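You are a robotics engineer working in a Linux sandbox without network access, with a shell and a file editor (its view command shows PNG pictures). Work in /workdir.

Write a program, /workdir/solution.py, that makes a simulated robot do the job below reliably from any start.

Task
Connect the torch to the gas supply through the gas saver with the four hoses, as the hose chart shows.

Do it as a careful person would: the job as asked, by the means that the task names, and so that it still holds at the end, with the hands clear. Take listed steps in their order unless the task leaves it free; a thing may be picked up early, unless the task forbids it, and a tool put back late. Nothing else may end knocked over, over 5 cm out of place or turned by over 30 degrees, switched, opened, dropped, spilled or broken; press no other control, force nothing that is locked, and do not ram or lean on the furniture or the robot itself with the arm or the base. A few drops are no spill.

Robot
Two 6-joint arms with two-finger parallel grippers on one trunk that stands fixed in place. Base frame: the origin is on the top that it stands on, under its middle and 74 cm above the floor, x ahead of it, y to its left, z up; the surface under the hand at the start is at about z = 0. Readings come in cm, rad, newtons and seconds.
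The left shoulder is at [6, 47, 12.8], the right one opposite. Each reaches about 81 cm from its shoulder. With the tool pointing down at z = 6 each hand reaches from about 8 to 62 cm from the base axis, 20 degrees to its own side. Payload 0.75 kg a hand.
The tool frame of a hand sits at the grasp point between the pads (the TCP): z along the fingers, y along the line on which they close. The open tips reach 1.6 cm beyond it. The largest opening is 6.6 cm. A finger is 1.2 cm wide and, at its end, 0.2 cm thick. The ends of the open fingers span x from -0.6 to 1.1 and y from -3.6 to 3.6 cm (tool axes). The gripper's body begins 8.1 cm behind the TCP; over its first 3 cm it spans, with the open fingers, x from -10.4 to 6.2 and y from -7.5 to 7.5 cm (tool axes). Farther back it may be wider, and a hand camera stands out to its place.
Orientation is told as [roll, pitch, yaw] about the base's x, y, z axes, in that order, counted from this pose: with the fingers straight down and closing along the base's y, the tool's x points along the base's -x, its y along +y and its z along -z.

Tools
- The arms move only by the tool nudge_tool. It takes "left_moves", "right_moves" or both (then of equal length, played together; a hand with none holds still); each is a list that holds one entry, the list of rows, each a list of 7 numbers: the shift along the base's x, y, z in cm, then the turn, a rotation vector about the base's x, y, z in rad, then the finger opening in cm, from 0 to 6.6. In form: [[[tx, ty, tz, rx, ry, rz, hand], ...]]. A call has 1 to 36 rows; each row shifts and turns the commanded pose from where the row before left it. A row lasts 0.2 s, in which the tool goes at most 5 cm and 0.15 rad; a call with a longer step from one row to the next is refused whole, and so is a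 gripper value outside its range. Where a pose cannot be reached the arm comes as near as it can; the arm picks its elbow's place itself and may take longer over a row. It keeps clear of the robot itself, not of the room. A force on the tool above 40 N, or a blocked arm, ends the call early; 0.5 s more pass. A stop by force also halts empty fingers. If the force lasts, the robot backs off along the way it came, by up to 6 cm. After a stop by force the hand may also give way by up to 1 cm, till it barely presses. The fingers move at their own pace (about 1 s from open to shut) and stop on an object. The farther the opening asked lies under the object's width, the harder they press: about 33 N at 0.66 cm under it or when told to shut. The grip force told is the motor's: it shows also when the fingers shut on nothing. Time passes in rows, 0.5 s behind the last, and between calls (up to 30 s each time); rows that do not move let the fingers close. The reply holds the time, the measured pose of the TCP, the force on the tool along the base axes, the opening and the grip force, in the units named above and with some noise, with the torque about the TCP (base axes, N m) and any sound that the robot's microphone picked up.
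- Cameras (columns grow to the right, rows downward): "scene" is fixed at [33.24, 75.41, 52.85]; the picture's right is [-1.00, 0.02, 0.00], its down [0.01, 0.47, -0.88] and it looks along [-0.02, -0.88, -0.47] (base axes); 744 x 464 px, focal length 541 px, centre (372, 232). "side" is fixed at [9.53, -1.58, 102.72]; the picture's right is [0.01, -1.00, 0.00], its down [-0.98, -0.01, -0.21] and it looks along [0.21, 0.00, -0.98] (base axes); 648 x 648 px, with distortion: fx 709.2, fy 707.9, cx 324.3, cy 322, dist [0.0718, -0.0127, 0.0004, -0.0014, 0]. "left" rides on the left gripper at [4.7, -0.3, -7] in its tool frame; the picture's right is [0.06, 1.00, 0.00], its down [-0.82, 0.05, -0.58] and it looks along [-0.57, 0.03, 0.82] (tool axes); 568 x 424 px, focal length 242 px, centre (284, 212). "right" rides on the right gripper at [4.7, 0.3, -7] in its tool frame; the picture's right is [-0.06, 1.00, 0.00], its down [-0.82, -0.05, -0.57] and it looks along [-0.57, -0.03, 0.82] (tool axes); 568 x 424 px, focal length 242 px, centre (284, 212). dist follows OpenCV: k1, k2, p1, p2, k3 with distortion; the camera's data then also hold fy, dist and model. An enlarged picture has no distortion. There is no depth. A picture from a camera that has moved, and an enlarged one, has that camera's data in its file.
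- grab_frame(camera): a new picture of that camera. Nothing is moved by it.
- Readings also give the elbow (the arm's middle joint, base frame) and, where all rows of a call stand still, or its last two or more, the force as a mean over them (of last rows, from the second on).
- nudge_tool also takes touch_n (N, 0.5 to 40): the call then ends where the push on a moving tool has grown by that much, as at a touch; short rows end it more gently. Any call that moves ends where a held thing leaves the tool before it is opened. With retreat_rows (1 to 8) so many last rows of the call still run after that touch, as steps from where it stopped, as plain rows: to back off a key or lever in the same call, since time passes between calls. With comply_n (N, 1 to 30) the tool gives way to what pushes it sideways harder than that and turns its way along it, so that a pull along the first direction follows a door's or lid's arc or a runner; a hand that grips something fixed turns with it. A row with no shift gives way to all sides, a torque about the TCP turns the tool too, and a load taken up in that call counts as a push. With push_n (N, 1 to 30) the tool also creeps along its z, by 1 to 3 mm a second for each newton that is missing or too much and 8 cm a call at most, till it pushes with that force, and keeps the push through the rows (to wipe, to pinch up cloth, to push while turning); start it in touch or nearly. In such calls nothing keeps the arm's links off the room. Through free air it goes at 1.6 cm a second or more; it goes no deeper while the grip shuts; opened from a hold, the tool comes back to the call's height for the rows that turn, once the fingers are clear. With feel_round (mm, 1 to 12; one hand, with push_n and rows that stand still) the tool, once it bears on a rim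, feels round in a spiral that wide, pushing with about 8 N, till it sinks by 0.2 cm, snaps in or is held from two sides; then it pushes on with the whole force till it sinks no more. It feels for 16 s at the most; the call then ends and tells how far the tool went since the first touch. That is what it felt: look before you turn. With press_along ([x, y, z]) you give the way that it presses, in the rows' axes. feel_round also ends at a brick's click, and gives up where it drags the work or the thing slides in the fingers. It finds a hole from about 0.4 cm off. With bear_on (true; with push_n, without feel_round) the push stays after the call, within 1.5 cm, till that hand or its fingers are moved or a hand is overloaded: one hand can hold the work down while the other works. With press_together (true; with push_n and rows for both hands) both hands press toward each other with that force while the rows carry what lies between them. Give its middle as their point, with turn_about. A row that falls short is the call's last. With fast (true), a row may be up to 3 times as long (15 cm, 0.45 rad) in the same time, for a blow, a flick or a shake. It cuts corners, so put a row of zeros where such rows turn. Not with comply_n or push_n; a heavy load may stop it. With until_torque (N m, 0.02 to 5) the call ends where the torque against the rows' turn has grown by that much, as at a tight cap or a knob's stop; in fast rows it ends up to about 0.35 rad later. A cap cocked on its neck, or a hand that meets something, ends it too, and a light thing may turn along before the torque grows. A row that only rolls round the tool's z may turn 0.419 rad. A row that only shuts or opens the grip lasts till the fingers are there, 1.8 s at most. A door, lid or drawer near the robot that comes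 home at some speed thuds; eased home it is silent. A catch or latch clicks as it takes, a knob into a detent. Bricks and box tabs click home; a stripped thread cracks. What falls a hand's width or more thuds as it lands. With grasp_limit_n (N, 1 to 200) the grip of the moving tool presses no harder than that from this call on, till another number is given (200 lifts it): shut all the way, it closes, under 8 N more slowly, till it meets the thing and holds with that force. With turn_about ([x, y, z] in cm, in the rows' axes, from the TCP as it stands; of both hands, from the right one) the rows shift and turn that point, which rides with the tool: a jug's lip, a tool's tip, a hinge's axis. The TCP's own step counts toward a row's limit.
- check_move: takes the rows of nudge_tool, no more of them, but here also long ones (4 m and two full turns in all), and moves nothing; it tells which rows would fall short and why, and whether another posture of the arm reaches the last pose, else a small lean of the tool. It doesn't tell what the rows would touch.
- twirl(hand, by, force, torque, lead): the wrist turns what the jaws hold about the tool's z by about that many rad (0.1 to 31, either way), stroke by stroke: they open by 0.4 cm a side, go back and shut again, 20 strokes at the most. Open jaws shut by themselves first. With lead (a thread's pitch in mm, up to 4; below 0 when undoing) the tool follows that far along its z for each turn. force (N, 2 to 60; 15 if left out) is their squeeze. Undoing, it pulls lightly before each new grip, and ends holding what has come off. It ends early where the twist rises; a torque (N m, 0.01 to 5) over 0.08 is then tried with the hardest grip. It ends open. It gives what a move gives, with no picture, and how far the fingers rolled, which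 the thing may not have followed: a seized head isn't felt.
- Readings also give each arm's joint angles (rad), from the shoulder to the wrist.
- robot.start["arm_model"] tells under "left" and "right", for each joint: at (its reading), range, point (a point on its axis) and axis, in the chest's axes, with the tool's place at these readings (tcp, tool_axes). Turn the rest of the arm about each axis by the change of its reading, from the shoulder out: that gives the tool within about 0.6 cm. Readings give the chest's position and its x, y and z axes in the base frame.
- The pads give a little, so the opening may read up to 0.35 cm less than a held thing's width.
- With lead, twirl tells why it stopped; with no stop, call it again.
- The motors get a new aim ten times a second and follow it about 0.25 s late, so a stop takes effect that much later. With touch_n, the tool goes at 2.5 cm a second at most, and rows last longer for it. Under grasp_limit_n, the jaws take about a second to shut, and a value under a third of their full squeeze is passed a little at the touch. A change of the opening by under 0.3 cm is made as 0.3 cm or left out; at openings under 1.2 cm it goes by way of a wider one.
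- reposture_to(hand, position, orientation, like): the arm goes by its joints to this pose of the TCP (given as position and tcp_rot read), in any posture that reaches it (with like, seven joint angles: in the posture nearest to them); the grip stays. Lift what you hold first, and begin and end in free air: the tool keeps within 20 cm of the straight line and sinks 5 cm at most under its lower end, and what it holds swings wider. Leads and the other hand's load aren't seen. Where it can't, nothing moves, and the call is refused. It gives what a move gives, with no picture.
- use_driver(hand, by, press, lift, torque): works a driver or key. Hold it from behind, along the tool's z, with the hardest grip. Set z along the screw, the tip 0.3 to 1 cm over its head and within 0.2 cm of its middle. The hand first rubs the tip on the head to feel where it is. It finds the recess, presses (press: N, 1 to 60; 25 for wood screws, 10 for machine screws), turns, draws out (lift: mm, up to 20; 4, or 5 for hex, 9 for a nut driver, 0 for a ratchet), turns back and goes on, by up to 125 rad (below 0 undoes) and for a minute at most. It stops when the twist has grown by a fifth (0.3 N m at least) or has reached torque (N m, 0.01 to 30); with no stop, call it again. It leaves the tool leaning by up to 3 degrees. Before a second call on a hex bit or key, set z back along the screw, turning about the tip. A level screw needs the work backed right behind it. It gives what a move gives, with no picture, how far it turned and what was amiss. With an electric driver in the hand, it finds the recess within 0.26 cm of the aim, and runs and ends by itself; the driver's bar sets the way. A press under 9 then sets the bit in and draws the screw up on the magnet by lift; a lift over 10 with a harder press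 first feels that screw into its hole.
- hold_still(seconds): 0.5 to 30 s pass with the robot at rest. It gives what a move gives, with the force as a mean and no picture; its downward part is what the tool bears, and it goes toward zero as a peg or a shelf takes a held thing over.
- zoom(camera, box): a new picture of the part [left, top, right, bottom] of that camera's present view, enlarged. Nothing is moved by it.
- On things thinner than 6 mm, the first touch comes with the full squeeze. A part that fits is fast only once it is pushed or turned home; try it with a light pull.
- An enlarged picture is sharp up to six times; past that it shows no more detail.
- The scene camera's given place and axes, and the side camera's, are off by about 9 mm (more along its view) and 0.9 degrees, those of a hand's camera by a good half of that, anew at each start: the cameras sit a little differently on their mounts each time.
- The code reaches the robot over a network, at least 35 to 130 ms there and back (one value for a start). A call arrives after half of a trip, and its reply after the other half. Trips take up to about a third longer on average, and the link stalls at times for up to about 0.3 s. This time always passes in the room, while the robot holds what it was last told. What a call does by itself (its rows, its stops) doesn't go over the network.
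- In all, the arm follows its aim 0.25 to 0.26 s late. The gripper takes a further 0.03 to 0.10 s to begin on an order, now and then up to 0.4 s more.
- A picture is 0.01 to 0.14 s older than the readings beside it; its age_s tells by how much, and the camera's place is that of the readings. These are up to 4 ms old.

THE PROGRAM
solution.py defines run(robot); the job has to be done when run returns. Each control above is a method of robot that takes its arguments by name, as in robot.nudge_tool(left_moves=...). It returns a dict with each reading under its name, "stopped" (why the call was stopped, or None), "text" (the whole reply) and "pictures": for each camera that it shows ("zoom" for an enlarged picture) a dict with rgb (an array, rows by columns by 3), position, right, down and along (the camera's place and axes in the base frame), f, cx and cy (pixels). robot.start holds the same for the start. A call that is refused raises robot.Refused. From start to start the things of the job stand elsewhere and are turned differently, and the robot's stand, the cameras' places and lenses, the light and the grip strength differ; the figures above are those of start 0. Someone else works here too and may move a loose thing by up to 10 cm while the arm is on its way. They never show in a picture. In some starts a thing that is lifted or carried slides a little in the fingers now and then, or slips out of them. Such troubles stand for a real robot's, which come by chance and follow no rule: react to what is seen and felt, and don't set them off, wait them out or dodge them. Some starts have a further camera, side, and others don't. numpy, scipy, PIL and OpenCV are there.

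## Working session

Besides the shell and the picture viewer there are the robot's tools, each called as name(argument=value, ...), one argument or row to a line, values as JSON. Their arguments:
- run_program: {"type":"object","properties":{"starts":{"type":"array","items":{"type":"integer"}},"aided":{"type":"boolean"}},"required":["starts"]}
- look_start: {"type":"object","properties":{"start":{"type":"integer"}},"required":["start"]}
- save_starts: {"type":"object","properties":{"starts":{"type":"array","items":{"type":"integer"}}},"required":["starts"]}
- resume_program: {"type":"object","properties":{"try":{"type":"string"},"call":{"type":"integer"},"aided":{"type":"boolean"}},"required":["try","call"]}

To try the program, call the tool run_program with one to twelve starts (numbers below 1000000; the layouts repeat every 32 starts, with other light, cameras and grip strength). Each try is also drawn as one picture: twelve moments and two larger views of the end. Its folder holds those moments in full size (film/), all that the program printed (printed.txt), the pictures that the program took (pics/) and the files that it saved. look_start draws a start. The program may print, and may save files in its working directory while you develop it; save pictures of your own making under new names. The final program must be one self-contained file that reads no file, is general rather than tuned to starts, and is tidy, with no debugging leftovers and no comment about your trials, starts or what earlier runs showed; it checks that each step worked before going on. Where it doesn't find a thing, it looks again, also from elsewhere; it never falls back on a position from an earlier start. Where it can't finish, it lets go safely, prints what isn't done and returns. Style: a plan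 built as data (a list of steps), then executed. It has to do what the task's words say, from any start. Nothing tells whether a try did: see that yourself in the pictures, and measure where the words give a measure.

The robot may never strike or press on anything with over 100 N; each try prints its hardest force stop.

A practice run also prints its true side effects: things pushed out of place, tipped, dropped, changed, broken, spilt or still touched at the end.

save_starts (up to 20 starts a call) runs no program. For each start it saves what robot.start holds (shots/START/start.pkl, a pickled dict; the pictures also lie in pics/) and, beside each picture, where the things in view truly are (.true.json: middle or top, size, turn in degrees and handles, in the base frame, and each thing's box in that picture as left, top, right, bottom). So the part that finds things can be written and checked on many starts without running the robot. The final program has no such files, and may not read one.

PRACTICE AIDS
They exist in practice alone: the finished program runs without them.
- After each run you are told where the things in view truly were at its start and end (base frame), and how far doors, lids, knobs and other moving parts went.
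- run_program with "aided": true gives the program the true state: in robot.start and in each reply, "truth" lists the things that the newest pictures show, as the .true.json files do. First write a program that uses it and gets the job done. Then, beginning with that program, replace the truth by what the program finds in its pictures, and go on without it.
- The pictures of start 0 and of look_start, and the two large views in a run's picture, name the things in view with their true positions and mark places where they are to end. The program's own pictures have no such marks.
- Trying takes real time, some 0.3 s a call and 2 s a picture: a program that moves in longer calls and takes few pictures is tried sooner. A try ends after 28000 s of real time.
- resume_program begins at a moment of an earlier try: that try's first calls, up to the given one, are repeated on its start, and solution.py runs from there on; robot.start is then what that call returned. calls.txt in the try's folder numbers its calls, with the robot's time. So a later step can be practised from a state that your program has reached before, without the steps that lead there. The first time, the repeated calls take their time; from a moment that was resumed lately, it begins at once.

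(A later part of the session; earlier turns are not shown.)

run_program(
  starts=[8,28,29,0,2,3,5,9,12,16,17,18],
)

```text
start 8: the program ran to its end; ended at 799 s after 584 calls; force stops 0; side effects: none; picture: runs/023_start8/film.png
truly, at the start (base frame, cm): blue hose middle [24.8, 19.7, 0.7]; blue hose plug middle [40.0, 30.3, 0.9], turned -98.0 degrees; blue hose plug middle [34.1, 3.5, 0.9], turned -106.0 degrees; red hose middle [22.7, 15.5, 0.8]; red hose plug middle [30.5, 24.5, 0.9], turned -76.0 degrees; red hose plug middle [32.9, 10.8, 0.9], turned -74.0 degrees; blue hose middle [22.7, -23.8, 0.5]; blue hose plug middle [32.6, -8.9, 0.9], turned -79.0 degrees; blue hose plug middle [37.5, -33.9, 0.9], turned -79.0 degrees; red hose middle [29.5, -16.3, 1.3]; red hose plug middle [40.0, -9.8, 0.9], turned -100.0 degrees; red hose plug middle [37.5, -24.1, 0.9], turned -100.0 degrees; hose chart middle [61.2, -7.5, 14.8], turned -89.0 degrees
truly, at the end (base frame, cm): blue hose middle [30.0, 16.4, 2.3]; blue hose plug middle [42.3, 29.5, 4.5], turned -90.0 degrees; blue hose plug middle [42.3, 3.0, 4.5], turned -90.0 degrees; red hose middle [33.1, 16.3, 3.6]; red hose plug middle [42.3, 23.5, 4.5], turned -90.0 degrees; red hose plug middle [42.3, 9.0, 4.5], turned -90.0 degrees; blue hose middle [30.0, -19.8, 2.3]; blue hose plug middle [42.2, -7.0, 4.5], turned -89.0 degrees; blue hose plug middle [42.3, -32.5, 4.5], turned -90.0 degrees; red hose middle [33.1, -21.1, 4.7]; red hose plug middle [42.3, -13.0, 4.5], turned -90.0 degrees; red hose plug middle [42.3, -27.5, 4.5], turned -90.0 degrees; scrap tray middle [28.0, 49.0, 1.5], turned -90.0 degrees; hose chart middle [61.2, -7.5, 14.8], turned -89.0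 degrees
Could not yet plug a hose into the blue socket of the supply: its plug had to be drawn clear first.
The four hoses are connected and all plugs are latched.

start 28: the program ran to its end; ended at 790 s after 540 calls; force stops 0; side effects: none; picture: runs/023_start28/film.png
truly, at the start (base frame, cm): blue hose middle [22.5, 23.5, 0.5]; blue hose plug middle [38.2, 32.8, 0.9], turned -106.0 degrees; blue hose plug middle [31.0, 7.3, 0.9], turned -106.0 degrees; red hose middle [21.5, 20.5, 0.5]; red hose plug middle [29.1, 29.4, 0.9], turned -79.0 degrees; red hose plug middle [32.0, 15.2, 0.9], turned -78.0 degrees; blue hose middle [27.9, -16.4, 0.5]; blue hose plug middle [40.2, -3.4, 0.9], turned -89.0 degrees; blue hose plug middle [40.8, -29.0, 0.9], turned -89.0 degrees; red hose middle [28.5, -5.1, 0.8]; red hose plug middle [38.2, 1.6, 0.9], turned -93.0 degrees; red hose plug middle [37.3, -12.9, 0.9], turned -93.0 degrees; hose chart middle [61.5, 4.3, 14.8], turned -89.0 degrees
truly, at the end (base frame, cm): blue hose middle [30.0, 21.2, 2.3]; blue hose plug middle [42.3, 34.5, 4.5], turned -90.0 degrees; blue hose plug middle [42.3, 8.0, 4.5], turned -90.0 degrees; red hose middle [33.0, 21.2, 3.6]; red hose plug middle [42.3, 28.5, 4.5], turned -90.0 degrees; red hose plug middle [42.3, 14.0, 4.5], turned -90.0 degrees; blue hose middle [30.0, -14.7, 2.3]; blue hose plug middle [42.2, -2.0, 4.5], turned -89.0 degrees; blue hose plug middle [42.3, -27.5, 4.5], turned -90.0 degrees; red hose middle [33.0, -15.2, 3.7]; red hose plug middle [42.2, -8.0, 4.5], turned -89.0 degrees; red hose plug middle [42.3, -22.5, 4.5], turned -89.0 degrees; scrap tray middle [28.0, 54.0, 1.5], turned -90.0 degrees
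The four hoses are connected and all plugs are latched.

start 29: the program ran to its end; ended at 802 s after 581 calls; force stops 0; side effects: none; picture: runs/023_start29/film.png
truly, at the start (base frame, cm): blue hose middle [23.3, 20.8, 0.5]; blue hose plug middle [34.7, 34.5, 0.9], turned -90.0 degrees; blue hose plug middle [36.8, 8.0, 0.9], turned -86.0 degrees; red hose middle [25.0, 27.2, 0.5]; red hose plug middle [36.8, 27.2, 0.9], turned -129.0 degrees; red hose plug middle [27.8, 15.8, 0.9], turned -126.0 degrees; blue hose middle [22.3, -14.7, 0.5]; blue hose plug middle [34.9, -2.0, 0.9], turned -90.0 degrees; blue hose plug middle [34.8, -27.5, 0.9], turned -90.0 degrees; red hose middle [22.6, -8.0, 0.8]; red hose plug middle [25.9, 3.2, 0.9], turned -55.0 degrees; red hose plug middle [34.4, -8.5, 0.9], turned -55.0 degrees; hose chart middle [61.3, 6.0, 14.8], turned -91.0 degrees
truly, at the end (base frame, cm): blue hose middle [30.0, 21.3, 2.3]; blue hose plug middle [42.3, 34.5, 4.5], turned -90.0 degrees; blue hose plug middle [42.3, 8.0, 4.5], turned -90.0 degrees; red hose middle [33.0, 21.2, 3.7]; red hose plug middle [42.3, 28.5, 4.5], turned -90.0 degrees; red hose plug middle [42.3, 14.0, 4.5], turned -90.0 degrees; blue hose middle [30.0, -14.9, 2.3]; blue hose plug middle [42.3, -2.0, 4.5], turned -89.0 degrees; blue hose plug middle [42.3, -27.5, 4.5], turned -90.0 degrees; red hose middle [33.0, -15.3, 3.7]; red hose plug middle [42.3, -8.0, 4.5], turned -89.0 degrees; red hose plug middle [42.3, -22.5, 4.5], turned -90.0 degrees; scrap tray middle [28.0, 54.0, 1.5], turned -90.0 degrees; hose chart middle [61.3, 6.0, 14.8], turned -91.0 degrees
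The four hoses are connected and all plugs are latched.

start 0: the program ran to its end; ended at 1003 s after 695 calls; force stops 6, the hardest at 45 N; side effects: none; picture: runs/023_start0/film.png
truly, at the start (base frame, cm): blue hose middle [17.5, 11.0, 0.5]; blue hose plug middle [26.2, 27.0, 0.9], turned -75.0 degrees; blue hose plug middle [33.0, 1.4, 0.9], turned -75.0 degrees; red hose middle [31.1, 18.5, 0.5]; red hose plug middle [39.6, 26.6, 0.9], turned -85.0 degrees; red hose plug middle [41.0, 12.2, 0.9], turned -85.0 degrees; blue hose middle [23.9, -25.8, 0.7]; blue hose plug middle [30.7, -8.9, 0.9], turned -63.0 degrees; blue hose plug middle [40.0, -32.1, 0.9], turned -64.0 degrees; red hose middle [18.7, -11.9, 0.5]; red hose plug middle [27.6, -3.3, 0.9], turned -79.0 degrees; red hose plug middle [28.1, -17.6, 0.9], turned -78.0 degrees; hose chart middle [61.2, -5.8, 14.8], turned -89.0 degrees
truly, at the end (base frame, cm): blue hose middle [30.0, 16.3, 2.3]; blue hose plug middle [42.3, 29.5, 4.5], turned -90.0 degrees; blue hose plug middle [42.3, 3.0, 4.5], turned -91.0 degrees; red hose middle [33.1, 16.3, 3.7]; red hose plug middle [42.3, 23.5, 4.5], turned -91.0 degrees; red hose plug middle [42.3, 9.0, 4.5], turned -90.0 degrees; blue hose middle [30.0, -19.8, 2.3]; blue hose plug middle [42.3, -7.0, 4.5], turned -90.0 degrees; blue hose plug middle [42.3, -32.5, 4.5], turned -90.0 degrees; red hose middle [33.1, -20.2, 3.0]; red hose plug middle [42.1, -13.0, 4.4], turned -90.0 degrees; red hose plug middle [42.3, -27.5, 4.5], turned -90.0 degrees; scrap tray middle [28.0, 49.0, 1.5], turned -90.0 degrees; hose chart middle [61.2, -5.8, 14.8], turned -89.0 degrees
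Could not yet plug a hose into the red socket of the supply: its plug had to be drawn clear first.
Could not yet plug a hose into the blue socket of the gas saver OUT: the right hand did not get to its place.
Could not yet plug a hose into the blue socket of the gas saver OUT: the right hand did not get to its place.
Could not yet plug a hose into the blue socket of the gas saver OUT: the right hand did not get to its place.
Could not yet plug a hose into the blue socket of the gas saver OUT: the right hand did not get to its place.
Could not yet plug a hose into the blue socket of the gas saver OUT: the right hand did not get to its place.
The four hoses are connected and all plugs are latched.

start 2: the program ran to its end; ended at 1102 s after 779 calls; force stops 0; side effects: none; picture: runs/023_start2/film.png
truly, at the start (base frame, cm): blue hose middle [22.6, 16.0, 0.5]; blue hose plug middle [36.0, 28.5, 0.9], turned -94.0 degrees; blue hose plug middle [34.2, 2.0, 0.9], turned -93.0 degrees; red hose middle [20.1, 15.6, 1.1]; red hose plug middle [26.9, 24.7, 0.9], turned -73.0 degrees; red hose plug middle [30.5, 14.2, 0.9], turned -57.0 degrees; blue hose middle [17.3, -22.3, 0.7]; blue hose plug middle [28.0, -7.5, 0.9], turned -78.0 degrees; blue hose plug middle [31.3, -32.8, 0.9], turned -80.0 degrees; red hose middle [20.2, -12.2, 0.5]; red hose plug middle [28.6, -4.2, 0.9], turned -84.0 degrees; red hose plug middle [30.3, -17.9, 0.9], turned -81.0 degrees; hose chart middle [55.2, -2.1, 14.8], turned -92.0 degrees
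truly, at the end (base frame, cm): blue hose middle [25.0, 16.3, 2.3]; blue hose plug middle [37.3, 29.5, 4.5], turned -90.0 degrees; blue hose plug middle [37.3, 3.0, 4.5], turned -90.0 degrees; red hose middle [28.0, 16.4, 3.8]; red hose plug middle [37.3, 23.5, 4.5], turned -91.0 degrees; red hose plug middle [37.3, 9.0, 4.5], turned -91.0 degrees; blue hose middle [25.0, -19.8, 2.3]; blue hose plug middle [37.3, -7.0, 4.5], turned -89.0 degrees; blue hose plug middle [37.2, -32.5, 4.5], turned -90.0 degrees; red hose middle [28.1, -20.3, 3.5]; red hose plug middle [37.3, -13.0, 4.5], turned -89.0 degrees; red hose plug middle [37.3, -27.5, 4.5], turned -90.0 degrees; scrap tray middle [23.0, 49.0, 1.5], turned -90.0 degrees; hose chart middle [55.2, -2.1, 14.8], turned -92.0 degrees
Could not yet plug a hose into the blue socket of the supply: its plug had to be drawn clear first.
Could not yet plug a hose into the blue socket of the gas saver OUT: its plug had to be drawn clear first.
Could not yet plug a hose into the blue socket of the gas saver OUT: the right hand did not get to its place.
Could not yet plug a hose into the blue socket of the gas saver OUT: the right hand did not get to its place.
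Could not yet plug a hose into the blue socket of the gas saver OUT: the blue hose is not clear to see.
Could not yet plug a hose into the blue socket of the gas saver OUT: the blue hose is not clear to see.
Could not yet plug a hose into the blue socket of the gas saver OUT: the blue hose is not clear to see.
Could not yet plug a hose into the blue socket of the gas saver OUT: the right hand did not get to its place.
Could not yet plug a hose into the blue socket of the gas saver OUT: its plug had to be drawn clear first.
The four hoses are connected and all plugs are latched.

start 3: the program ran to its end; ended at 975 s after 689 calls; force stops 0; side effects: none; picture: runs/023_start3/film.png
truly, at the start (base frame, cm): blue hose middle [20.3, 10.5, 0.7]; blue hose plug middle [30.4, 26.2, 0.9], turned -76.0 degrees; blue hose plug middle [34.8, -0.2, 0.9], turned -78.0 degrees; red hose middle [30.3, 19.4, 0.5]; red hose plug middle [39.9, 27.5, 0.9], turned -94.0 degrees; red hose plug middle [39.0, 13.1, 0.9], turned -94.0 degrees; blue hose middle [27.3, -4.4, 0.5]; blue hose plug middle [42.4, 5.2, 0.9], turned -103.0 degrees; blue hose plug middle [36.6, -19.7, 0.9], turned -103.0 degrees; red hose middle [38.6, -25.6, 0.5]; red hose plug middle [49.9, -20.3, 0.9], turned -108.0 degrees; red hose plug middle [45.5, -34.1, 0.9], turned -108.0 degrees; hose chart middle [65.8, -0.3, 14.8], turned -93.0 degrees
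truly, at the end (base frame, cm): blue hose middle [35.0, 16.2, 2.3]; blue hose plug middle [47.3, 29.5, 4.5], turned -90.0 degrees; blue hose plug middle [47.2, 3.1, 4.5], turned -91.0 degrees; red hose middle [38.2, 14.9, 3.8]; red hose plug middle [47.3, 23.5, 4.5], turned -90.0 degrees; red hose plug middle [47.2, 9.1, 4.5], turned -91.0 degrees; blue hose middle [35.1, -19.7, 2.3]; blue hose plug middle [47.3, -7.0, 4.5], turned -91.0 degrees; blue hose plug middle [47.3, -32.5, 4.5], turned -90.0 degrees; red hose middle [38.2, -21.6, 3.7]; red hose plug middle [47.3, -13.0, 4.5], turned -89.0 degrees; red hose plug middle [47.3, -27.5, 4.5], turned -90.0 degrees; scrap tray middle [33.0, 49.0, 1.5], turned -90.0 degrees; brown diaphragm middle [41.0, 60.0, 0.9], turned -90.0 degrees
Could not yet plug a hose into the blue socket of the gas saver OUT: its plug had to be drawn clear first.
Could not yet plug a hose into the blue socket of the gas saver IN: its plug had to be drawn clear first.
Could not yet plug a hose into the blue socket of the torch: its plug had to be drawn clear first.
Could not yet plug a hose into the red socket of the gas saver OUT: the red hose is not clear to see.
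Could not yet plug a hose into the red socket of the gas saver OUT: its plug had to be drawn clear first.
The four hoses are connected and all plugs are latched.

start 5: the program ran to its end; ended at 761 s after 555 calls; force stops 0; side effects: none; picture: runs/023_start5/film.png
truly, at the start (base frame, cm): blue hose middle [22.0, 11.8, 0.5]; blue hose plug middle [32.9, 26.4, 0.9], turned -83.0 degrees; blue hose plug middle [36.0, 0.1, 0.9], turned -83.0 degrees; red hose middle [32.0, 11.5, 0.5]; red hose plug middle [38.6, 21.2, 0.9], turned -72.0 degrees; red hose plug middle [43.1, 7.4, 0.9], turned -72.0 degrees; blue hose middle [27.6, -16.1, 0.7]; blue hose plug middle [41.2, -6.8, 0.9], turned -107.0 degrees; blue hose plug middle [38.9, -29.8, 0.9], turned -97.0 degrees; red hose middle [34.1, -29.1, 0.5]; red hose plug middle [39.8, -18.7, 0.9], turned -65.0 degrees; red hose plug middle [45.4, -31.9, 0.9], turned -66.0 degrees; hose chart middle [65.6, -0.5, 14.8], turned -92.0 degrees
truly, at the end (base frame, cm): blue hose middle [35.0, 16.2, 2.2]; blue hose plug middle [47.2, 29.5, 4.5], turned -90.0 degrees; blue hose plug middle [47.3, 3.0, 4.5], turned -91.0 degrees; red hose middle [38.0, 16.2, 3.6]; red hose plug middle [47.3, 23.5, 4.5], turned -90.0 degrees; red hose plug middle [47.2, 9.0, 4.5], turned -90.0 degrees; blue hose middle [35.1, -19.8, 2.3]; blue hose plug middle [47.3, -7.0, 4.5], turned -90.0 degrees; blue hose plug middle [47.3, -32.5, 4.5], turned -90.0 degrees; red hose middle [38.1, -20.2, 3.5]; red hose plug middle [47.3, -13.0, 4.5], turned -90.0 degrees; red hose plug middle [47.3, -27.5, 4.5], turned -90.0 degrees; scrap tray middle [33.0, 49.0, 1.5], turned -90.0 degrees; new diaphragm middle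 [24.0, 60.0, 0.9], turned -90.0 degrees; brown diaphragm middle [41.0, 60.0, 0.9], turned -90.0 degrees
The four hoses are connected and all plugs are latched.

start 9: the program ran to its end; ended at 736 s after 533 calls; force stops 0; side effects: none; picture: runs/023_start9/film.png
truly, at the start (base frame, cm): blue hose middle [23.6, -1.1, 0.5]; blue hose plug middle [28.3, 16.6, 0.9], turned -62.0 degrees; blue hose plug middle [41.0, -6.7, 0.9], turned -61.0 degrees; red hose middle [33.2, 6.7, 0.5]; red hose plug middle [42.2, 14.2, 0.9], turned -88.0 degrees; red hose plug middle [42.7, -0.3, 0.9], turned -88.0 degrees; blue hose middle [30.6, -29.9, 0.5]; blue hose plug middle [43.5, -17.6, 0.9], turned -91.0 degrees; blue hose plug middle [42.7, -43.1, 0.9], turned -92.0 degrees; red hose middle [25.3, -21.6, 0.9]; red hose plug middle [33.9, -14.0, 0.9], turned -88.0 degrees; red hose plug middle [35.3, -28.0, 0.9], turned -86.0 degrees; hose chart middle [66.5, -14.4, 14.8], turned -86.0 degrees; scrap tray middle [33.0, 39.0, 1.5], turned -90.0 degrees
truly, at the end (base frame, cm): blue hose middle [35.0, 6.4, 2.3]; blue hose plug middle [47.2, 19.6, 4.5], turned -91.0 degrees; blue hose plug middle [47.3, -7.0, 4.5], turned -89.0 degrees; red hose middle [38.0, 6.3, 3.9]; red hose plug middle [47.3, 13.5, 4.5], turned -90.0 degrees; red hose plug middle [47.3, -1.0, 4.5], turned -89.0 degrees; blue hose middle [35.1, -29.8, 2.3]; blue hose plug middle [47.3, -17.0, 4.5], turned -89.0 degrees; blue hose plug middle [47.3, -42.5, 4.5], turned -90.0 degrees; red hose middle [38.1, -30.2, 3.8]; red hose plug middle [47.3, -23.0, 4.5], turned -90.0 degrees; red hose plug middle [47.3, -37.5, 4.5], turned -90.0 degrees; scrap tray middle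 [33.0, 39.0, 1.5], turned -90.0 degrees; brown diaphragm middle [41.0, 50.0, 0.9], turned -90.0 degrees
The four hoses are connected and all plugs are latched.

start 12: the program ran to its end; ended at 2806 s after 1879 calls; force stops 0; side effects: none; picture: runs/023_start12/film.png
truly, at the start (base frame, cm): blue hose middle [20.8, 18.6, 0.6]; blue hose plug middle [36.1, 28.1, 0.9], turned -107.0 degrees; blue hose plug middle [28.9, 1.0, 1.0], turned -116.0 degrees; red hose middle [30.4, 9.6, 0.9]; red hose plug middle [40.3, 15.5, 0.9], turned -95.0 degrees; red hose plug middle [39.0, 1.0, 0.9], turned -95.0 degrees; blue hose middle [25.0, -6.7, 0.6]; blue hose plug middle [38.1, 5.2, 0.9], turned -96.0 degrees; blue hose plug middle [36.4, -21.7, 1.0], turned -102.0 degrees; red hose middle [34.9, -22.2, 0.5]; red hose plug middle [46.5, -20.4, 0.9], turned -119.0 degrees; red hose plug middle [39.4, -33.0, 0.9], turned -120.0 degrees; hose chart middle [62.1, -3.5, 14.8], turned -89.0 degrees
truly, at the end (base frame, cm): blue hose middle [30.0, 16.4, 2.6]; blue hose plug middle [42.3, 29.5, 4.5], turned -90.0 degrees; blue hose plug middle [42.3, 3.1, 4.6], turned -90.0 degrees; red hose middle [37.2, 11.4, 4.3]; red hose plug middle [42.2, 23.4, 4.5], turned -86.0 degrees; red hose plug middle [42.2, 8.9, 4.5], turned -87.0 degrees; blue hose middle [34.2, -9.4, 2.2]; blue hose plug middle [42.2, -6.8, 4.5], turned -95.0 degrees; blue hose plug middle [36.9, -28.7, 1.5], turned -115.0 degrees; red hose middle [33.4, -19.5, 2.7]; red hose plug middle [42.3, -13.0, 4.5], turned -89.0 degrees; red hose plug middle [42.2, -27.5, 4.5], turned -91.0 degrees; scrap tray middle [28.0, 49.0, 1.5], turned -90.0 degrees; brown diaphragm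 middle [36.0, 60.0, 0.9], turned -90.0 degrees; new diaphragm middle [19.0, 60.0, 0.9], turned -90.0 degrees
 IN: its plug had to be drawn clear first.
Could not yet plug a hose into the blue socket of the torch: its plug had to be drawn clear first.
Could not yet plug a hose into the blue socket of the torch: the blue plug does not sit in the fingers as it should.
Could not yet plug a hose into the blue socket of the torch: the plug has not latched.
Could not yet plug a hose into the blue socket of the torch: the plug has not latched.
Could not yet plug a hose into the blue socket of the torch: the blue plug does not sit in the fingers as it should.
Could not yet plug a hose into the red socket of the gas saver OUT: its plug had to be drawn clear first.
Could not yet plug a hose into the blue socket of the torch: the blue plug does not sit in the fingers as it should.
Could not yet plug a hose into the blue socket of the torch: the blue socket of the torch holds no plug.
Could not yet plug a hose into the red socket of the gas saver OUT: its plug had to be drawn clear first.
Could not yet plug a hose into the red socket of the gas saver OUT: the red hose is not seen.
Could not yet plug a hose into the red socket of the gas saver OUT: the red hose is not seen.
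Could not yet plug a hose into the red socket of the gas saver OUT: its plug had to be drawn clear first.
Could not yet plug a hose into the blue socket of the torch: the blue hose is not seen.
Could not yet check the plug in the red socket of the supply: the plug has come loose.
Could not yet plug a hose into the red socket of the supply: the red plug does not sit in the fingers as it should.
Could not yet plug a hose into the red socket of the supply: the red plug does not sit in the fingers as it should.
Could not yet plug a hose into the red socket of the supply: the red plug does not sit in the fingers as it should.
Could not yet check the plug in the red socket of the gas saver IN: the plug has come loose.
Could not yet plug a hose into the red socket of the gas saver IN: the plug has not latched.
Could not yet plug a hose into the red socket of the gas saver IN: the red plug does not sit in the fingers as it should.
Could not yet plug a hose into the red socket of the gas saver IN: the red plug does not sit in the fingers as it should.
Could not yet plug a hose into the red socket of the gas saver IN: the red plug does not sit in the fingers as it should.
Not done: plug a hose into the blue socket of the torch; see a hose run from the blue socket of the gas saver OUT to the blue socket of the torch.

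start 16: the program ran to its end; ended at 820 s after 562 calls; force stops 0; side effects: none; picture: runs/023_start16/film.png
truly, at the start (base frame, cm): blue hose middle [26.3, 19.9, 0.5]; blue hose plug middle [35.7, 35.5, 0.9], turned -77.0 degrees; blue hose plug middle [41.5, 9.7, 0.9], turned -78.0 degrees; red hose middle [27.9, 7.8, 0.8]; red hose plug middle [36.3, 15.6, 0.9], turned -84.0 degrees; red hose plug middle [37.7, 3.9, 0.9], turned -70.0 degrees; blue hose middle [24.7, -12.8, 0.5]; blue hose plug middle [38.9, -1.9, 0.9], turned -98.0 degrees; blue hose plug middle [35.3, -27.1, 0.9], turned -98.0 degrees; red hose middle [41.2, -16.2, 0.5]; red hose plug middle [53.0, -16.0, 0.9], turned -127.0 degrees; red hose plug middle [44.3, -27.6, 0.9], turned -127.0 degrees; hose chart middle [67.2, 2.8, 14.8], turned -92.0 degrees; scrap tray middle [33.0, 54.0, 1.5], turned -90.0 degrees
truly, at the end (base frame, cm): blue hose middle [35.0, 21.3, 2.3]; blue hose plug middle [47.3, 34.5, 4.5], turned -90.0 degrees; blue hose plug middle [47.3, 8.0, 4.5], turned -90.0 degrees; red hose middle [38.0, 21.3, 3.7]; red hose plug middle [47.3, 28.5, 4.5], turned -90.0 degrees; red hose plug middle [47.3, 14.0, 4.5], turned -91.0 degrees; blue hose middle [35.1, -14.7, 2.3]; blue hose plug middle [47.3, -2.0, 4.5], turned -89.0 degrees; blue hose plug middle [47.3, -27.5, 4.5], turned -90.0 degrees; red hose middle [38.1, -15.3, 3.6]; red hose plug middle [47.3, -8.0, 4.5], turned -90.0 degrees; red hose plug middle [47.3, -22.5, 4.5], turned -90.0 degrees; scrap tray middle [33.0, 54.0, 1.5], turned -90.0 degrees
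The four hoses are connected and all plugs are latched.

start 17: the program ran to its end; ended at 790 s after 556 calls; force stops 0; side effects: none; picture: runs/023_start17/film.png
truly, at the start (base frame, cm): blue hose middle [15.0, 1.9, 0.5]; blue hose plug middle [23.3, 19.5, 0.9], turned -67.0 degrees; blue hose plug middle [30.4, -8.4, 0.9], turned -77.0 degrees; red hose middle [20.3, 9.9, 0.5]; red hose plug middle [31.9, 12.6, 0.9], turned -113.0 degrees; red hose plug middle [25.6, -0.4, 0.9], turned -115.0 degrees; blue hose middle [20.2, -25.6, 0.5]; blue hose plug middle [35.5, -16.3, 0.9], turned -104.0 degrees; blue hose plug middle [29.1, -41.0, 0.9], turned -104.0 degrees; red hose middle [27.8, -32.7, 0.5]; red hose plug middle [32.6, -22.0, 0.9], turned -62.0 degrees; red hose plug middle [39.3, -34.8, 0.9], turned -62.0 degrees; brown diaphragm middle [36.0, 50.0, 0.9], turned -90.0 degrees; scrap tray middle [28.0, 39.0, 1.5], turned -90.0 degrees; new diaphragm middle [19.0, 50.0, 0.9], turned -90.0 degrees; leaflet middle [56.8, 67.0, 13.3], turned -90.0 degrees
truly, at the end (base frame, cm): blue hose middle [30.0, 6.3, 2.3]; blue hose plug middle [42.3, 19.6, 4.5], turned -91.0 degrees; blue hose plug middle [42.3, -7.0, 4.5], turned -89.0 degrees; red hose middle [33.0, 6.3, 3.8]; red hose plug middle [42.3, 13.6, 4.5], turned -91.0 degrees; red hose plug middle [42.3, -1.0, 4.5], turned -89.0 degrees; blue hose middle [30.0, -29.8, 2.3]; blue hose plug middle [42.3, -17.0, 4.5], turned -89.0 degrees; blue hose plug middle [42.3, -42.5, 4.5], turned -90.0 degrees; red hose middle [33.1, -30.2, 3.7]; red hose plug middle [42.3, -23.0, 4.5], turned -90.0 degrees; red hose plug middle [42.3, -37.5, 4.5], turned -90.0 degrees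; scrap tray middle [28.0, 39.0, 1.5], turned -90.0 degrees; brown diaphragm middle [36.0, 50.0, 0.9], turned -90.0 degrees; new diaphragm middle [19.0, 50.0, 0.9], turned -90.0 degrees; hose chart middle [61.4, -11.5, 14.8], turned -86.0 degrees
The four hoses are connected and all plugs are latched.

start 18: the program ran to its end; ended at 874 s after 634 calls; force stops 0; side effects: none; picture: runs/023_start18/film.png
truly, at the start (base frame, cm): blue hose middle [27.6, 20.0, 0.5]; blue hose plug middle [44.0, 28.1, 0.9], turned -110.0 degrees; blue hose plug middle [34.8, 3.2, 0.9], turned -110.0 degrees; red hose middle [33.6, 12.3, 0.5]; red hose plug middle [39.9, 22.3, 0.9], turned -70.0 degrees; red hose plug middle [44.8, 8.6, 0.9], turned -70.0 degrees; blue hose middle [24.0, -18.7, 0.7]; blue hose plug middle [38.5, -8.5, 1.0], turned -99.0 degrees; blue hose plug middle [34.5, -32.9, 0.9], turned -98.0 degrees; red hose middle [34.2, -12.7, 0.5]; red hose plug middle [40.5, -2.8, 0.9], turned -71.0 degrees; red hose plug middle [45.3, -16.5, 0.9], turned -71.0 degrees; hose chart middle [65.3, -2.4, 14.8], turned -85.0 degrees
truly, at the end (base frame, cm): blue hose middle [35.0, 16.2, 2.3]; blue hose plug middle [47.2, 29.5, 4.5], turned -89.0 degrees; blue hose plug middle [47.3, 3.0, 4.5], turned -90.0 degrees; red hose middle [38.0, 16.3, 3.7]; red hose plug middle [47.3, 23.5, 4.5], turned -90.0 degrees; red hose plug middle [47.3, 9.0, 4.5], turned -90.0 degrees; blue hose middle [35.0, -19.8, 2.3]; blue hose plug middle [47.3, -7.0, 4.5], turned -90.0 degrees; blue hose plug middle [47.3, -32.5, 4.5], turned -90.0 degrees; red hose middle [38.1, -20.3, 3.6]; red hose plug middle [47.3, -13.0, 4.5], turned -90.0 degrees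; red hose plug middle [47.3, -27.5, 4.5], turned -90.0 degrees; scrap tray middle [33.0, 49.0, 1.5], turned -90.0 degrees; brown diaphragm middle [41.0, 60.0, 0.9], turned -90.0 degrees
Could not yet plug a hose into the blue socket of the supply: its plug had to be drawn clear first.
Could not yet plug a hose into the red socket of the gas saver OUT: its plug had to be drawn clear first.
The four hoses are connected and all plugs are latched.
```

```bash
cd /workdir; grep -c "HEARD IN" runs/023*/notes.txt | grep -v ":0"; F='>>>|SETBACK|tug|hover|hose fit|hose grip|\*|down|RESULT'; grep -E "$F" runs/023_start0/notes.txt | grep -v "went since\|heard" | cut -c1-200 | awk -F'[][]' '$2>=300' | head -50; echo; grep -E "$F" runs/023_start2/notes.txt | grep -v "went since\|heard\|down\|RESULT" | cut -c1-200 | awk -F'[][]' '$2>=380' | head -60
```

```text
[313] RESULT the red socket of the gas saver IN True [ 1.49  0.02 -0.03]
[333] >>> the blue socket of the gas saver IN left 0.3 0.0
[335]    hover [32.6   2.14  0.56] [ 0.1 -0.3 -7.8] 0.99 moved [ 0.02 -0.23 -0.31]
[337]    down [32.6   2.18  0.62] [ 0.4 -0.3 -7.6] 1.0 [1.24 0.12 3.89]
[339]    down [32.6   2.15  0.61] [ 0.4 -0.4 -7.6] 0.98 [0.94 0.35 2.57]
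[373] RESULT the blue socket of the gas saver IN True [ 1.43  0.09 -0.06]
[393] >>> the red socket of the gas saver OUT right 0.18 0.0
[395]    hover [27.11 -2.96  1.13] [ 0.4  1.1 12.1] 1.0 moved [-0.2  -0.19  0.26]
[397]    down [27.15 -2.95  1.19] [ 0.4  1.2 12.5] 0.99 [ 0.92 -0.26  4.04]
[399]    down [27.14 -2.92  1.17] [ 0.4  1.3 12.6] 0.99 [ 0.6  -0.02  2.39]
[423] RESULT the red socket of the gas saver OUT True [ 1.46 -0.04 -0.09]
[443] >>> the red socket of the torch right 0.3 0.0
[445]    hover [ 28.08 -23.96   1.17] [  2.2  -0.1 -38.2] 0.98 moved [0.56 0.11 0.3 ]
[447]    down [ 27.83 -24.13   1.16] [  1.7   0.4 -37.9] 0.99 [ 1.19 -0.37  3.93]
[449]    down [ 27.81 -24.13   1.14] [  1.7   0.6 -37.8] 0.95 [ 0.69 -0.08  2.25]
[478] RESULT the red socket of the torch True [ 1.41 -0.06  0.12]
[498] >>> the blue socket of the gas saver OUT right 0.3 0.0
[500]    hover [ 37.42 -14.17   1.64] [27.3 17.9  6.8] 1.0 moved [-0.55 -0.37  0.77]
[502]    down [ 38.03 -14.56   1.23] [59.7  7.5 -0.4] 0.96 [ 0.63 -0.58  4.39]
[504]    down [ 38.38 -14.71   1.19] [60.1  4.7 -2.5] 0.71 [ 0.27 -1.2   3.33]
[506]       * 725.7 ['stopped in row 2 (right hand): the force on the tool passed its limit at 40 N (the readings are from after the stop); the commanded pose is now the measured one']
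[506] SETBACK plug a hose into the blue socket of the gas saver OUT the right hand did not get to its place
[522] >>> the blue socket of the gas saver OUT right 0.3 0.0
[524]    hover [ 38.72 -15.28   1.41] [ 2.3 10.5 -5.1] 0.96 moved [-0.36 -0.33  0.54]
[526]    down [ 38.91 -15.22   1.37] [ 0.8  8.4 -5.7] 0.99 [ 1.06 -0.2   4.24]
[528]    down [ 38.96 -15.22   1.3 ] [ 0.8  5.9 -6.2] 0.96 [ 0.97 -0.44  3.19]
[529]       * 757.3 ['stopped in row 4 (right hand): the force on the tool passed its limit at 40 N (the readings are from after the stop); the commanded pose is now the measured one']
[529] SETBACK plug a hose into the blue socket of the gas saver OUT the right hand did not get to its place
[545] >>> the blue socket of the gas saver OUT right 0.3 0.0
[547]    hover [ 38.98 -15.19   1.39] [ 1.3  8.1 -6.3] 0.98 moved [-0.17 -0.13  0.52]
[549]    down [ 38.95 -15.25   1.35] [ 0.9  7.1 -6. ] 0.98 [ 1.36 -0.45  4.4 ]
[551]    down [ 38.93 -15.24   1.28] [ 0.8  6.2 -5.9] 0.96 [ 1.17 -0.36  3.01]
[553]       * 790.1 ['stopped in row 2 (right hand): the force on the tool passed its limit at 45 N (the readings are from after the stop); the commanded pose is now the measured one']
[553] SETBACK plug a hose into the blue socket of the gas saver OUT the right hand did not get to its place
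[569] >>> the blue socket of the gas saver OUT right 0.3 0.0
[571]    hover [ 38.96 -15.16   1.42] [ 1.6  8.2 -6.6] 0.96 moved [-0.13 -0.06  0.55]
[573]    down [ 38.91 -15.25   1.35] [ 0.9  7.9 -6.3] 0.98 [ 1.26 -0.33  4.32]
[575]    down [ 38.86 -15.22   1.27] [ 0.8  6.1 -6.3] 0.96 [ 1.13 -0.34  2.99]
[576]       * 821.7 ['stopped in row 5 (right hand): the force on the tool passed its limit at 44 N (the readings are from after the stop); the commanded pose is now the measured one']
[576] SETBACK plug a hose into the blue socket of the gas saver OUT the right hand did not get to its place
[592] >>> the blue socket of the gas saver OUT right 0.3 0.0
[594]    hover [ 38.9 -15.2   1.4] [ 1.5  8.4 -6.7] 0.96 moved [-0.15 -0.14  0.53]
[596]    down [ 38.83 -15.21   1.3 ] [ 0.8  6.3 -6.9] 0.98 [ 1.26 -0.71  4.68]
[598]    down [ 38.8  -15.2    1.23] [ 0.6  4.5 -7.4] 0.92 [ 1.15 -1.15  3.83]
[599]       * 853.0 ['stopped in row 5 (right hand): the force on the tool passed its limit at 43 N (the readings are from after the stop); the commanded pose is now the measured one']
[599] SETBACK plug a hose into the blue socket of the gas saver OUT the right hand did not get to its place
[615] >>> the blue socket of the gas saver OUT right 0.3 0.0
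[617]    hover [ 38.9  -15.38   1.41] [ 1.7  8.6 -9.1] 0.95 moved [-0.14 -0.04  0.54]
[619]    down [ 38.88 -15.41   1.32] [ 1.1  7.3 -9.3] 0.98 [ 1.28 -0.6   4.27]
[621]    down [ 38.85 -15.42   1.31] [ 1.   5.9 -8.7] 0.96 [ 1.05 -0.36  2.83]

[380]    tugged [-3.78  2.18 -0.03] [ 2.4 -2.1 -2.5]
[382] SETBACK plug a hose into the blue socket of the supply its plug had to be drawn clear first
[398] >>> the blue socket of the supply left 0.3 0.0
[400]    hover [31.12 30.76  0.73] [-0.8 -0.4  3.4] 1.0 moved [-0.32 -0.44 -0.14]
[455] >>> the red socket of the gas saver OUT right 0.3 0.0
[457]    hover [27.88 -5.34  1.12] [-0.4 -1.2 47.2] 1.0 moved [ 0.8  -0.04  0.25]
[506] >>> the blue socket of the gas saver OUT right 0.3 0.0
[508]    hover [ 35.24 -13.69   1.69] [33.3 17.7 -5.9] 0.88 moved [-0.39  0.23  0.82]
[510]    tug right 17 [ 21.37 -14.97   0.43] [ 0.   0.  28.3] 0.3 0 [-4.5  0.   0. ] 4.7
[512]    hose fit [ 20.79 -15.29   2.86] [ 0.  -0.1 34.4] 0.89
[514]    hose fit [ 20.69 -15.37   3.06] [-0.   0.1 34.8] 0.79
[516]    hose grip 0.52 [0.05 0.03 0.36]
[518]       * 717.3 ["right hand out of reach, approached as far as the arm can: row 8 (row 8: the arm would meet the robot's body; short by 0.4 cm and 0.0 rad)"]
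[518]    tugged [-3.08 -0.44  0.36] [ 0.9  3.2 -1.5]
[519]       * 718.1 ["right hand out of reach, approached as far as the arm can: row 1 (row 1: the arm would meet the robot's body; short by 0.4 cm and 0.0 rad)"]
[520] SETBACK plug a hose into the blue socket of the gas saver OUT its plug had to be drawn clear first
[536] >>> the blue socket of the gas saver OUT right 0.3 0.0
[538]    hover [ 32.29 -14.53   1.55] [18.5 16.7 -8.9] 0.88 moved [-0.39 -0.02  0.68]
[540]    tug right 16 [ 19.18 -15.2    0.42] [ 0.   0.  31.7] 0.3 0 [-11.26  -6.5    0.  ] 2.7
[541]       * 751.8 ["right hand out of reach, approached as far as the arm can: row 9 (row 9: the arm would meet the robot's body; short by 1.3 cm and 0.035 rad)"]
[542]       * 752.6 ["right hand out of reach, approached as far as the arm can: row 1 (row 1: the arm would meet the robot's body; short by 1.6 cm and 0.017 rad)"]
[542] SETBACK plug a hose into the blue socket of the gas saver OUT the right hand did not get to its place
[557] >>> the blue socket of the gas saver OUT right 0.3 0.0
[559]    hover [ 32.31 -14.54   1.56] [18.6 16.7 -8.8] 0.88 moved [-0.38 -0.02  0.69]
[561]    tug right 21 [ 16.59 -17.02   0.45] [ 0.   0.  45.3] 0.3 0 [-3.9   2.25  0.  ] 4.31
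[562]       * 782.9 ["right hand out of reach, approached as far as the arm can: row 9 (row 9: the arm would meet the robot's body; short by 2.1 cm and 0.07 rad)"]
[563]       * 783.7 ["right hand out of reach, approached as far as the arm can: row 1 (row 1: the arm would meet the robot's body; short by 1.4 cm and 0.035 rad)"]
[563] SETBACK plug a hose into the blue socket of the gas saver OUT the right hand did not get to its place
[578] >>> the blue socket of the gas saver OUT right 0.3 0.0
[580]    hover [ 32.36 -14.56   1.57] [18.5 16.4 -8.9] 0.93 moved [-0.35 -0.15  0.7 ]
[582]    tug right 2 [ 28.71 -14.49   0.4 ] [ 0.   0.  -2.5] 0.3 0.11 [-0.  -4.5  0. ] 3.93
[584]    hose fit [ 26.99 -13.67   2.54] [-0.   0.  -5.9] 0.14
[584] SETBACK plug a hose into the blue socket of the gas saver OUT the blue hose is not clear to see
[600] >>> the blue socket of the gas saver OUT right 0.3 0.0
[602]    hover [ 32.27 -14.54   1.54] [18.5 16.8 -8.9] 0.84 moved [-0.39 -0.01  0.67]
[604]    tug right 12 [ 21.65 -14.2    0.41] [0.  0.  6.9] 0.0 0 [-11.26  -6.5    0.  ] 5.74
[606]    hose fit [ 21.08 -14.08   2.47] [-0.   0.  19.4] 0.57
[608]    hose fit [ 21.04 -14.15   2.81] [ 0.  -0.  18.6] 0.46
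[608] SETBACK plug a hose into the blue socket of the gas saver OUT the blue hose is not clear to see
[624] >>> the blue socket of the gas saver OUT right 0.3 0.0
[626]    hover [ 32.3  -14.54   1.52] [18.5 16.7 -8.9] 0.88 moved [-0.39 -0.05  0.65]
[628]    tug right 24 [ 15.16 -18.63   0.49] [ 0.   0.  57.5] 0.3 0 [-4.5  0.   0. ] 4.55
[630]    hose fit [ 16.22 -18.39   0.98] [-0.   0.  61.9] 0.57
[632]    hose fit [ 16.24 -18.26   1.16] [ 0.  -0.1 61.6] 0.46
[632] SETBACK plug a hose into the blue socket of the gas saver OUT the blue hose is not clear to see
[648] >>> the blue socket of the gas saver OUT right 0.3 0.0
[650]    hover [ 32.31 -14.53   1.55] [18.6 16.6 -8.9] 0.86 moved [-0.38 -0.03  0.68]
[652]    tug right 16 [ 19.01 -14.89   0.42] [ 0.   0.  29.4] 0.3 0 [-11.26  -6.5    0.  ] 5.9
[653]       * 912.8 ["right hand out of reach, approached as far as the arm can: row 9 (row 9: the arm would meet the robot's body; short by 2.3 cm and 0.052 rad)"]
[654]       * 913.6 ["right hand out of reach, approached as far as the arm can: row 1 (row 1: the arm would meet the robot's body; short by 1.9 cm and 0.017 rad)"]
[654] SETBACK plug a hose into the blue socket of the gas saver OUT the right hand did not get to its place
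[669] >>> the blue socket of the gas saver OUT right 0.3 0.0
[671]    hover [ 32.29 -14.55   1.53] [18.5 16.7 -8.9] 0.88 moved [-0.39 -0.03  0.66]
[673]    tug right 9 [ 23.76 -14.02   0.41] [ 0.   0.  -0.1] 0.15 0 [-11.26  -6.5    0.  ] 8.02
[675]    hose fit [ 23.07 -13.68   2.62] [-0.   0.1  5.7] 0.75
[677]    hose fit [ 22.96 -13.72   2.9 ] [ 0.  -0.2  5.9] 0.64
[679]    hose grip 0.49 [0.06 0.1  0.14]
[681]       * 955.4 ["right hand out of reach, approached as far as the arm can: row 16 (row 16: the arm would meet the robot's body; short by 0.5 cm and 0.0 rad)"]
[681]    tugged [-6.35 -3.89  0.44] [ 1.   3.7 -1.1]
[683] SETBACK plug a hose into the blue socket of the gas saver OUT its plug had to be drawn clear first
```

```bash
cd /workdir && ls && wc -l prog/* && cat build.sh && cat prog/0_base.py
```

```text
__pycache__
build.sh
pics
prog
prog_v1
prog_v2
runs
shots
solution.py
src
start0
tools
v
  179 prog/0_base.py
  114 prog/1_find.py
  187 prog/2_fit.py
  201 prog/3_hand.py
  274 prog/4_bench.py
  300 prog/5_work.py
  107 prog/6_plan.py
   47 prog/9_debug.py
 1409 total
#!/bin/bash
cd /workdir
if [ "$1" = final ]; then cat prog/[0-8]*.py | grep -v '#dbg$' | grep -v '^ *note(' > solution.py; else cat prog/[0-9]*.py > solution.py; fi
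python -m py_compile solution.py && wc -l solution.py; date
"""Connects the torch to the gas supply through the gas saver with the four hoses.

The hand cameras find the sockets and the plugs and follow each hose from end to end. Each plug is taken by its
hexagon, brought before its socket by sight, felt into the bore and pushed till it clicks. Lengths are in cm.
"""
import itertools
from dataclasses import dataclass, field, replace
from functools import cached_property, partial
from typing import Callable

import cv2
import numpy as np
from scipy.ndimage import gaussian_filter1d
from scipy.optimize import least_squares
from scipy.spatial.transform import Rotation

X, Y, Z = np.eye(3)

# The pairs of sockets from left to right, and which of them the hose chart joins, like colour to like.
PORTS = ('supply', 'gas saver IN', 'gas saver OUT', 'torch')
CHART = (('supply', 'gas saver IN'), ('gas saver OUT', 'torch'))
COLOURS = ('red', 'blue')

# A plug's frame lies in the middle of its coloured hexagon, a socket's in its face; x runs the way the plug goes in.
HEX_R, BODY_END, NUT_END, TIP_END, FERRULE_R, FERRULE_END, HOSE_R = 1.0, 1.05, 1.95, 3.35, 0.56, -2.25, 0.4
BORE_R, RING_R, BARREL_R, COLLAR_R, COLLAR_FRONT, COLLAR_BACK = 0.445, 0.513, 1.02, 1.145, 0.36, 1.15
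PLUG_HEIGHT, SOCKET_HEIGHT, SUPPLY_HEIGHT = 0.87, 4.5, 15.5
HOME_DEPTH, LATCHED_DEPTH = 1.35, 1.2
HOSE_LENGTH, HOSE_STEP = {'red': 28.7, 'blue': 46.3}, 0.7

# How red, green and blue change from a part to what lies beside it.
TINT = {'red': np.array([0.63, -1.0, 0.37]), 'blue': np.array([-0.7, 0.0, 0.7])}
BRASS, LIGHT, ANY = np.array([0.5, 0.5, -1.0]), np.ones(3) / 3, np.zeros(3)

TOOL_DOWN = np.diag([-1.0, 1.0, -1.0])
PINCH = np.array([0.35, 0.0, 1.0])
TILT, TRAVEL_HEIGHT = 0.3, 12.5
WRIST_BACK, ARM_LINK, ARM_REACH, TRUNK_ROOM, WALL_BEYOND_ROW = 20.0, 30.2, 59.5, 20.5, 22.5
WRIST_ROLL, SHOULDER_GIVE = 2.8, 0.14


class Setback(Exception):
    """A step did not work out and has to be begun anew."""


# ---------------------------------------------------------------- geometry

def norm(v):
    return np.linalg.norm(v, axis=-1)


def unit(v):
    return v / np.maximum(norm(v)[..., None], 1e-9)


def turn(vector):
    return Rotation.from_rotvec(vector).as_matrix()


def turn_of(R):
    return Rotation.from_matrix(R).as_rotvec()


def swing(a, b):
    """The shortest turn that takes the direction a to the direction b."""
    across = np.cross(a, b)
    return turn(unit(across) * np.arctan2(norm(across), a @ b))


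def distances(points, others):
    """How far each point lies from the nearest of the others, seen from above."""
    return norm(points[:, None, :2] - others[:, :2]).min(1, initial=99.0)


def tool(heading, tilt, roll=0.0):
    """The tool's axes with the fingers tilted forward along a heading and rolled about it."""
    return turn(Z * heading) @ turn(X * roll) @ turn(-Y * tilt) @ TOOL_DOWN


def grid(xs, ys, zs):
    return np.stack(np.meshgrid(xs, ys, zs), -1).reshape(-1, 3).astype(float)


class Pose:
    def __init__(self, p=(0, 0, 0), R=np.eye(3)):
        self.p, self.R = np.array(p, float), np.array(R, float)

    def __matmul__(self, other):
        return Pose(self.p + self.R @ other.p, self.R @ other.R)

    def inverse(self):
        return Pose(-self.p @ self.R, self.R.T)

    def out(self, points):
        return self.p + points @ self.R.T

    def local(self, points):
        return (points - self.p) @ self.R

    def shifted(self, step):
        return Pose(self.p + step, self.R)

    def turned(self, R, about):
        return Pose(about + R @ (self.p - about), R @ self.R)

    def drawn_back(self, length):
        return self.shifted(-length * self.R[:, 2])

    def level(self):
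        return Pose(self.p, turn(Z * self.heading))

    @property
    def axis(self):
        return self.R[:, 0]

    @property
    def heading(self):
        return np.arctan2(self.R[1, 0], self.R[0, 0])


def heading_along(point, way):
    return Pose(point, turn(Z * np.arctan2(way[1], way[0])))


def pinching(thing, tilt, roll=0.0):
    """The hand's pose when it holds a thing between its pads."""
    R = tool(thing.heading, tilt, roll)
    return Pose(thing.p - R @ PINCH, R)


# ---------------------------------------------------------------- pictures

def eye_of(picture):
    axes = np.array([picture['right'], picture['down'], picture['along']]).T
    return Pose(picture['position'], Rotation.from_matrix(axes).as_matrix())


class View:
    def __init__(self, picture, eye, balance):
        self.rgb = (np.asarray(picture['rgb']) * balance).astype(np.float32)
        self.eye, self.f, self.centre = eye, picture['f'], np.array([picture['cx'], picture['cy']])

    @cached_property
    def paints(self):
        """How red, blue and brassy each pixel is, from 0 to 1, and how light."""
        r, g, b = np.moveaxis(cv2.GaussianBlur(self.rgb, (0, 0), 0.6), 2, 0)
        redness = (r - np.maximum(g, b)) / (r + 20)
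        red = np.clip((redness - 0.25) / 0.15, 0, 1)
        blue = np.clip(((b - np.maximum(r, g)) / (b + 20) - 0.12) / 0.12, 0, 1)
        brass = np.clip(((np.minimum(r, g) - b) / (g + 20) - 0.1) / 0.12, 0, 1) * np.clip((0.55 - redness) / 0.12, 0, 1)
        glare = np.clip((g - 190) / 30, 0, 0.7)
        return {'red': red, 'blue': blue, 'brass': np.maximum(brass, glare), 'light': (r + g + b) / 3}

    def project(self, points):
        q = self.eye.local(points)
        return self.centre + self.f * q[..., :2] / np.maximum(q[..., 2:], 0.1)

    def ray(self, uv):
        return self.eye.R @ np.append((uv - self.centre) / self.f, 1)

    def depth(self, point):
        return self.eye.local(point)[2]

    def at_height(self, point, height):
        """The point at that height that lies in the same line of sight."""
        return self.eye.p + (point - self.eye.p) * (height - self.eye.p[2]) / (point[..., 2:] - self.eye.p[2])

    def shows(self, uv, margin=2):
        return ((uv > margin) & (uv < np.array(self.rgb.shape[1::-1]) - margin)).all(-1)

    def sample(self, uv, image):
        flat = (uv - 0.5).astype(np.float32).reshape(-1, 1, 2)
        parts = [cv2.remap(image, part, None, cv2.INTER_LINEAR, borderMode=cv2.BORDER_REPLICATE)
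                 for part in np.array_split(flat, 1 + len(flat) // 30000)]
        return np.concatenate(parts).reshape(uv.shape[:-1] + image.shape[2:])

    def paint(self, name, points):
        uv = self.project(points)
        return self.sample(uv, self.paints[name]) * self.shows(uv, 0)
```

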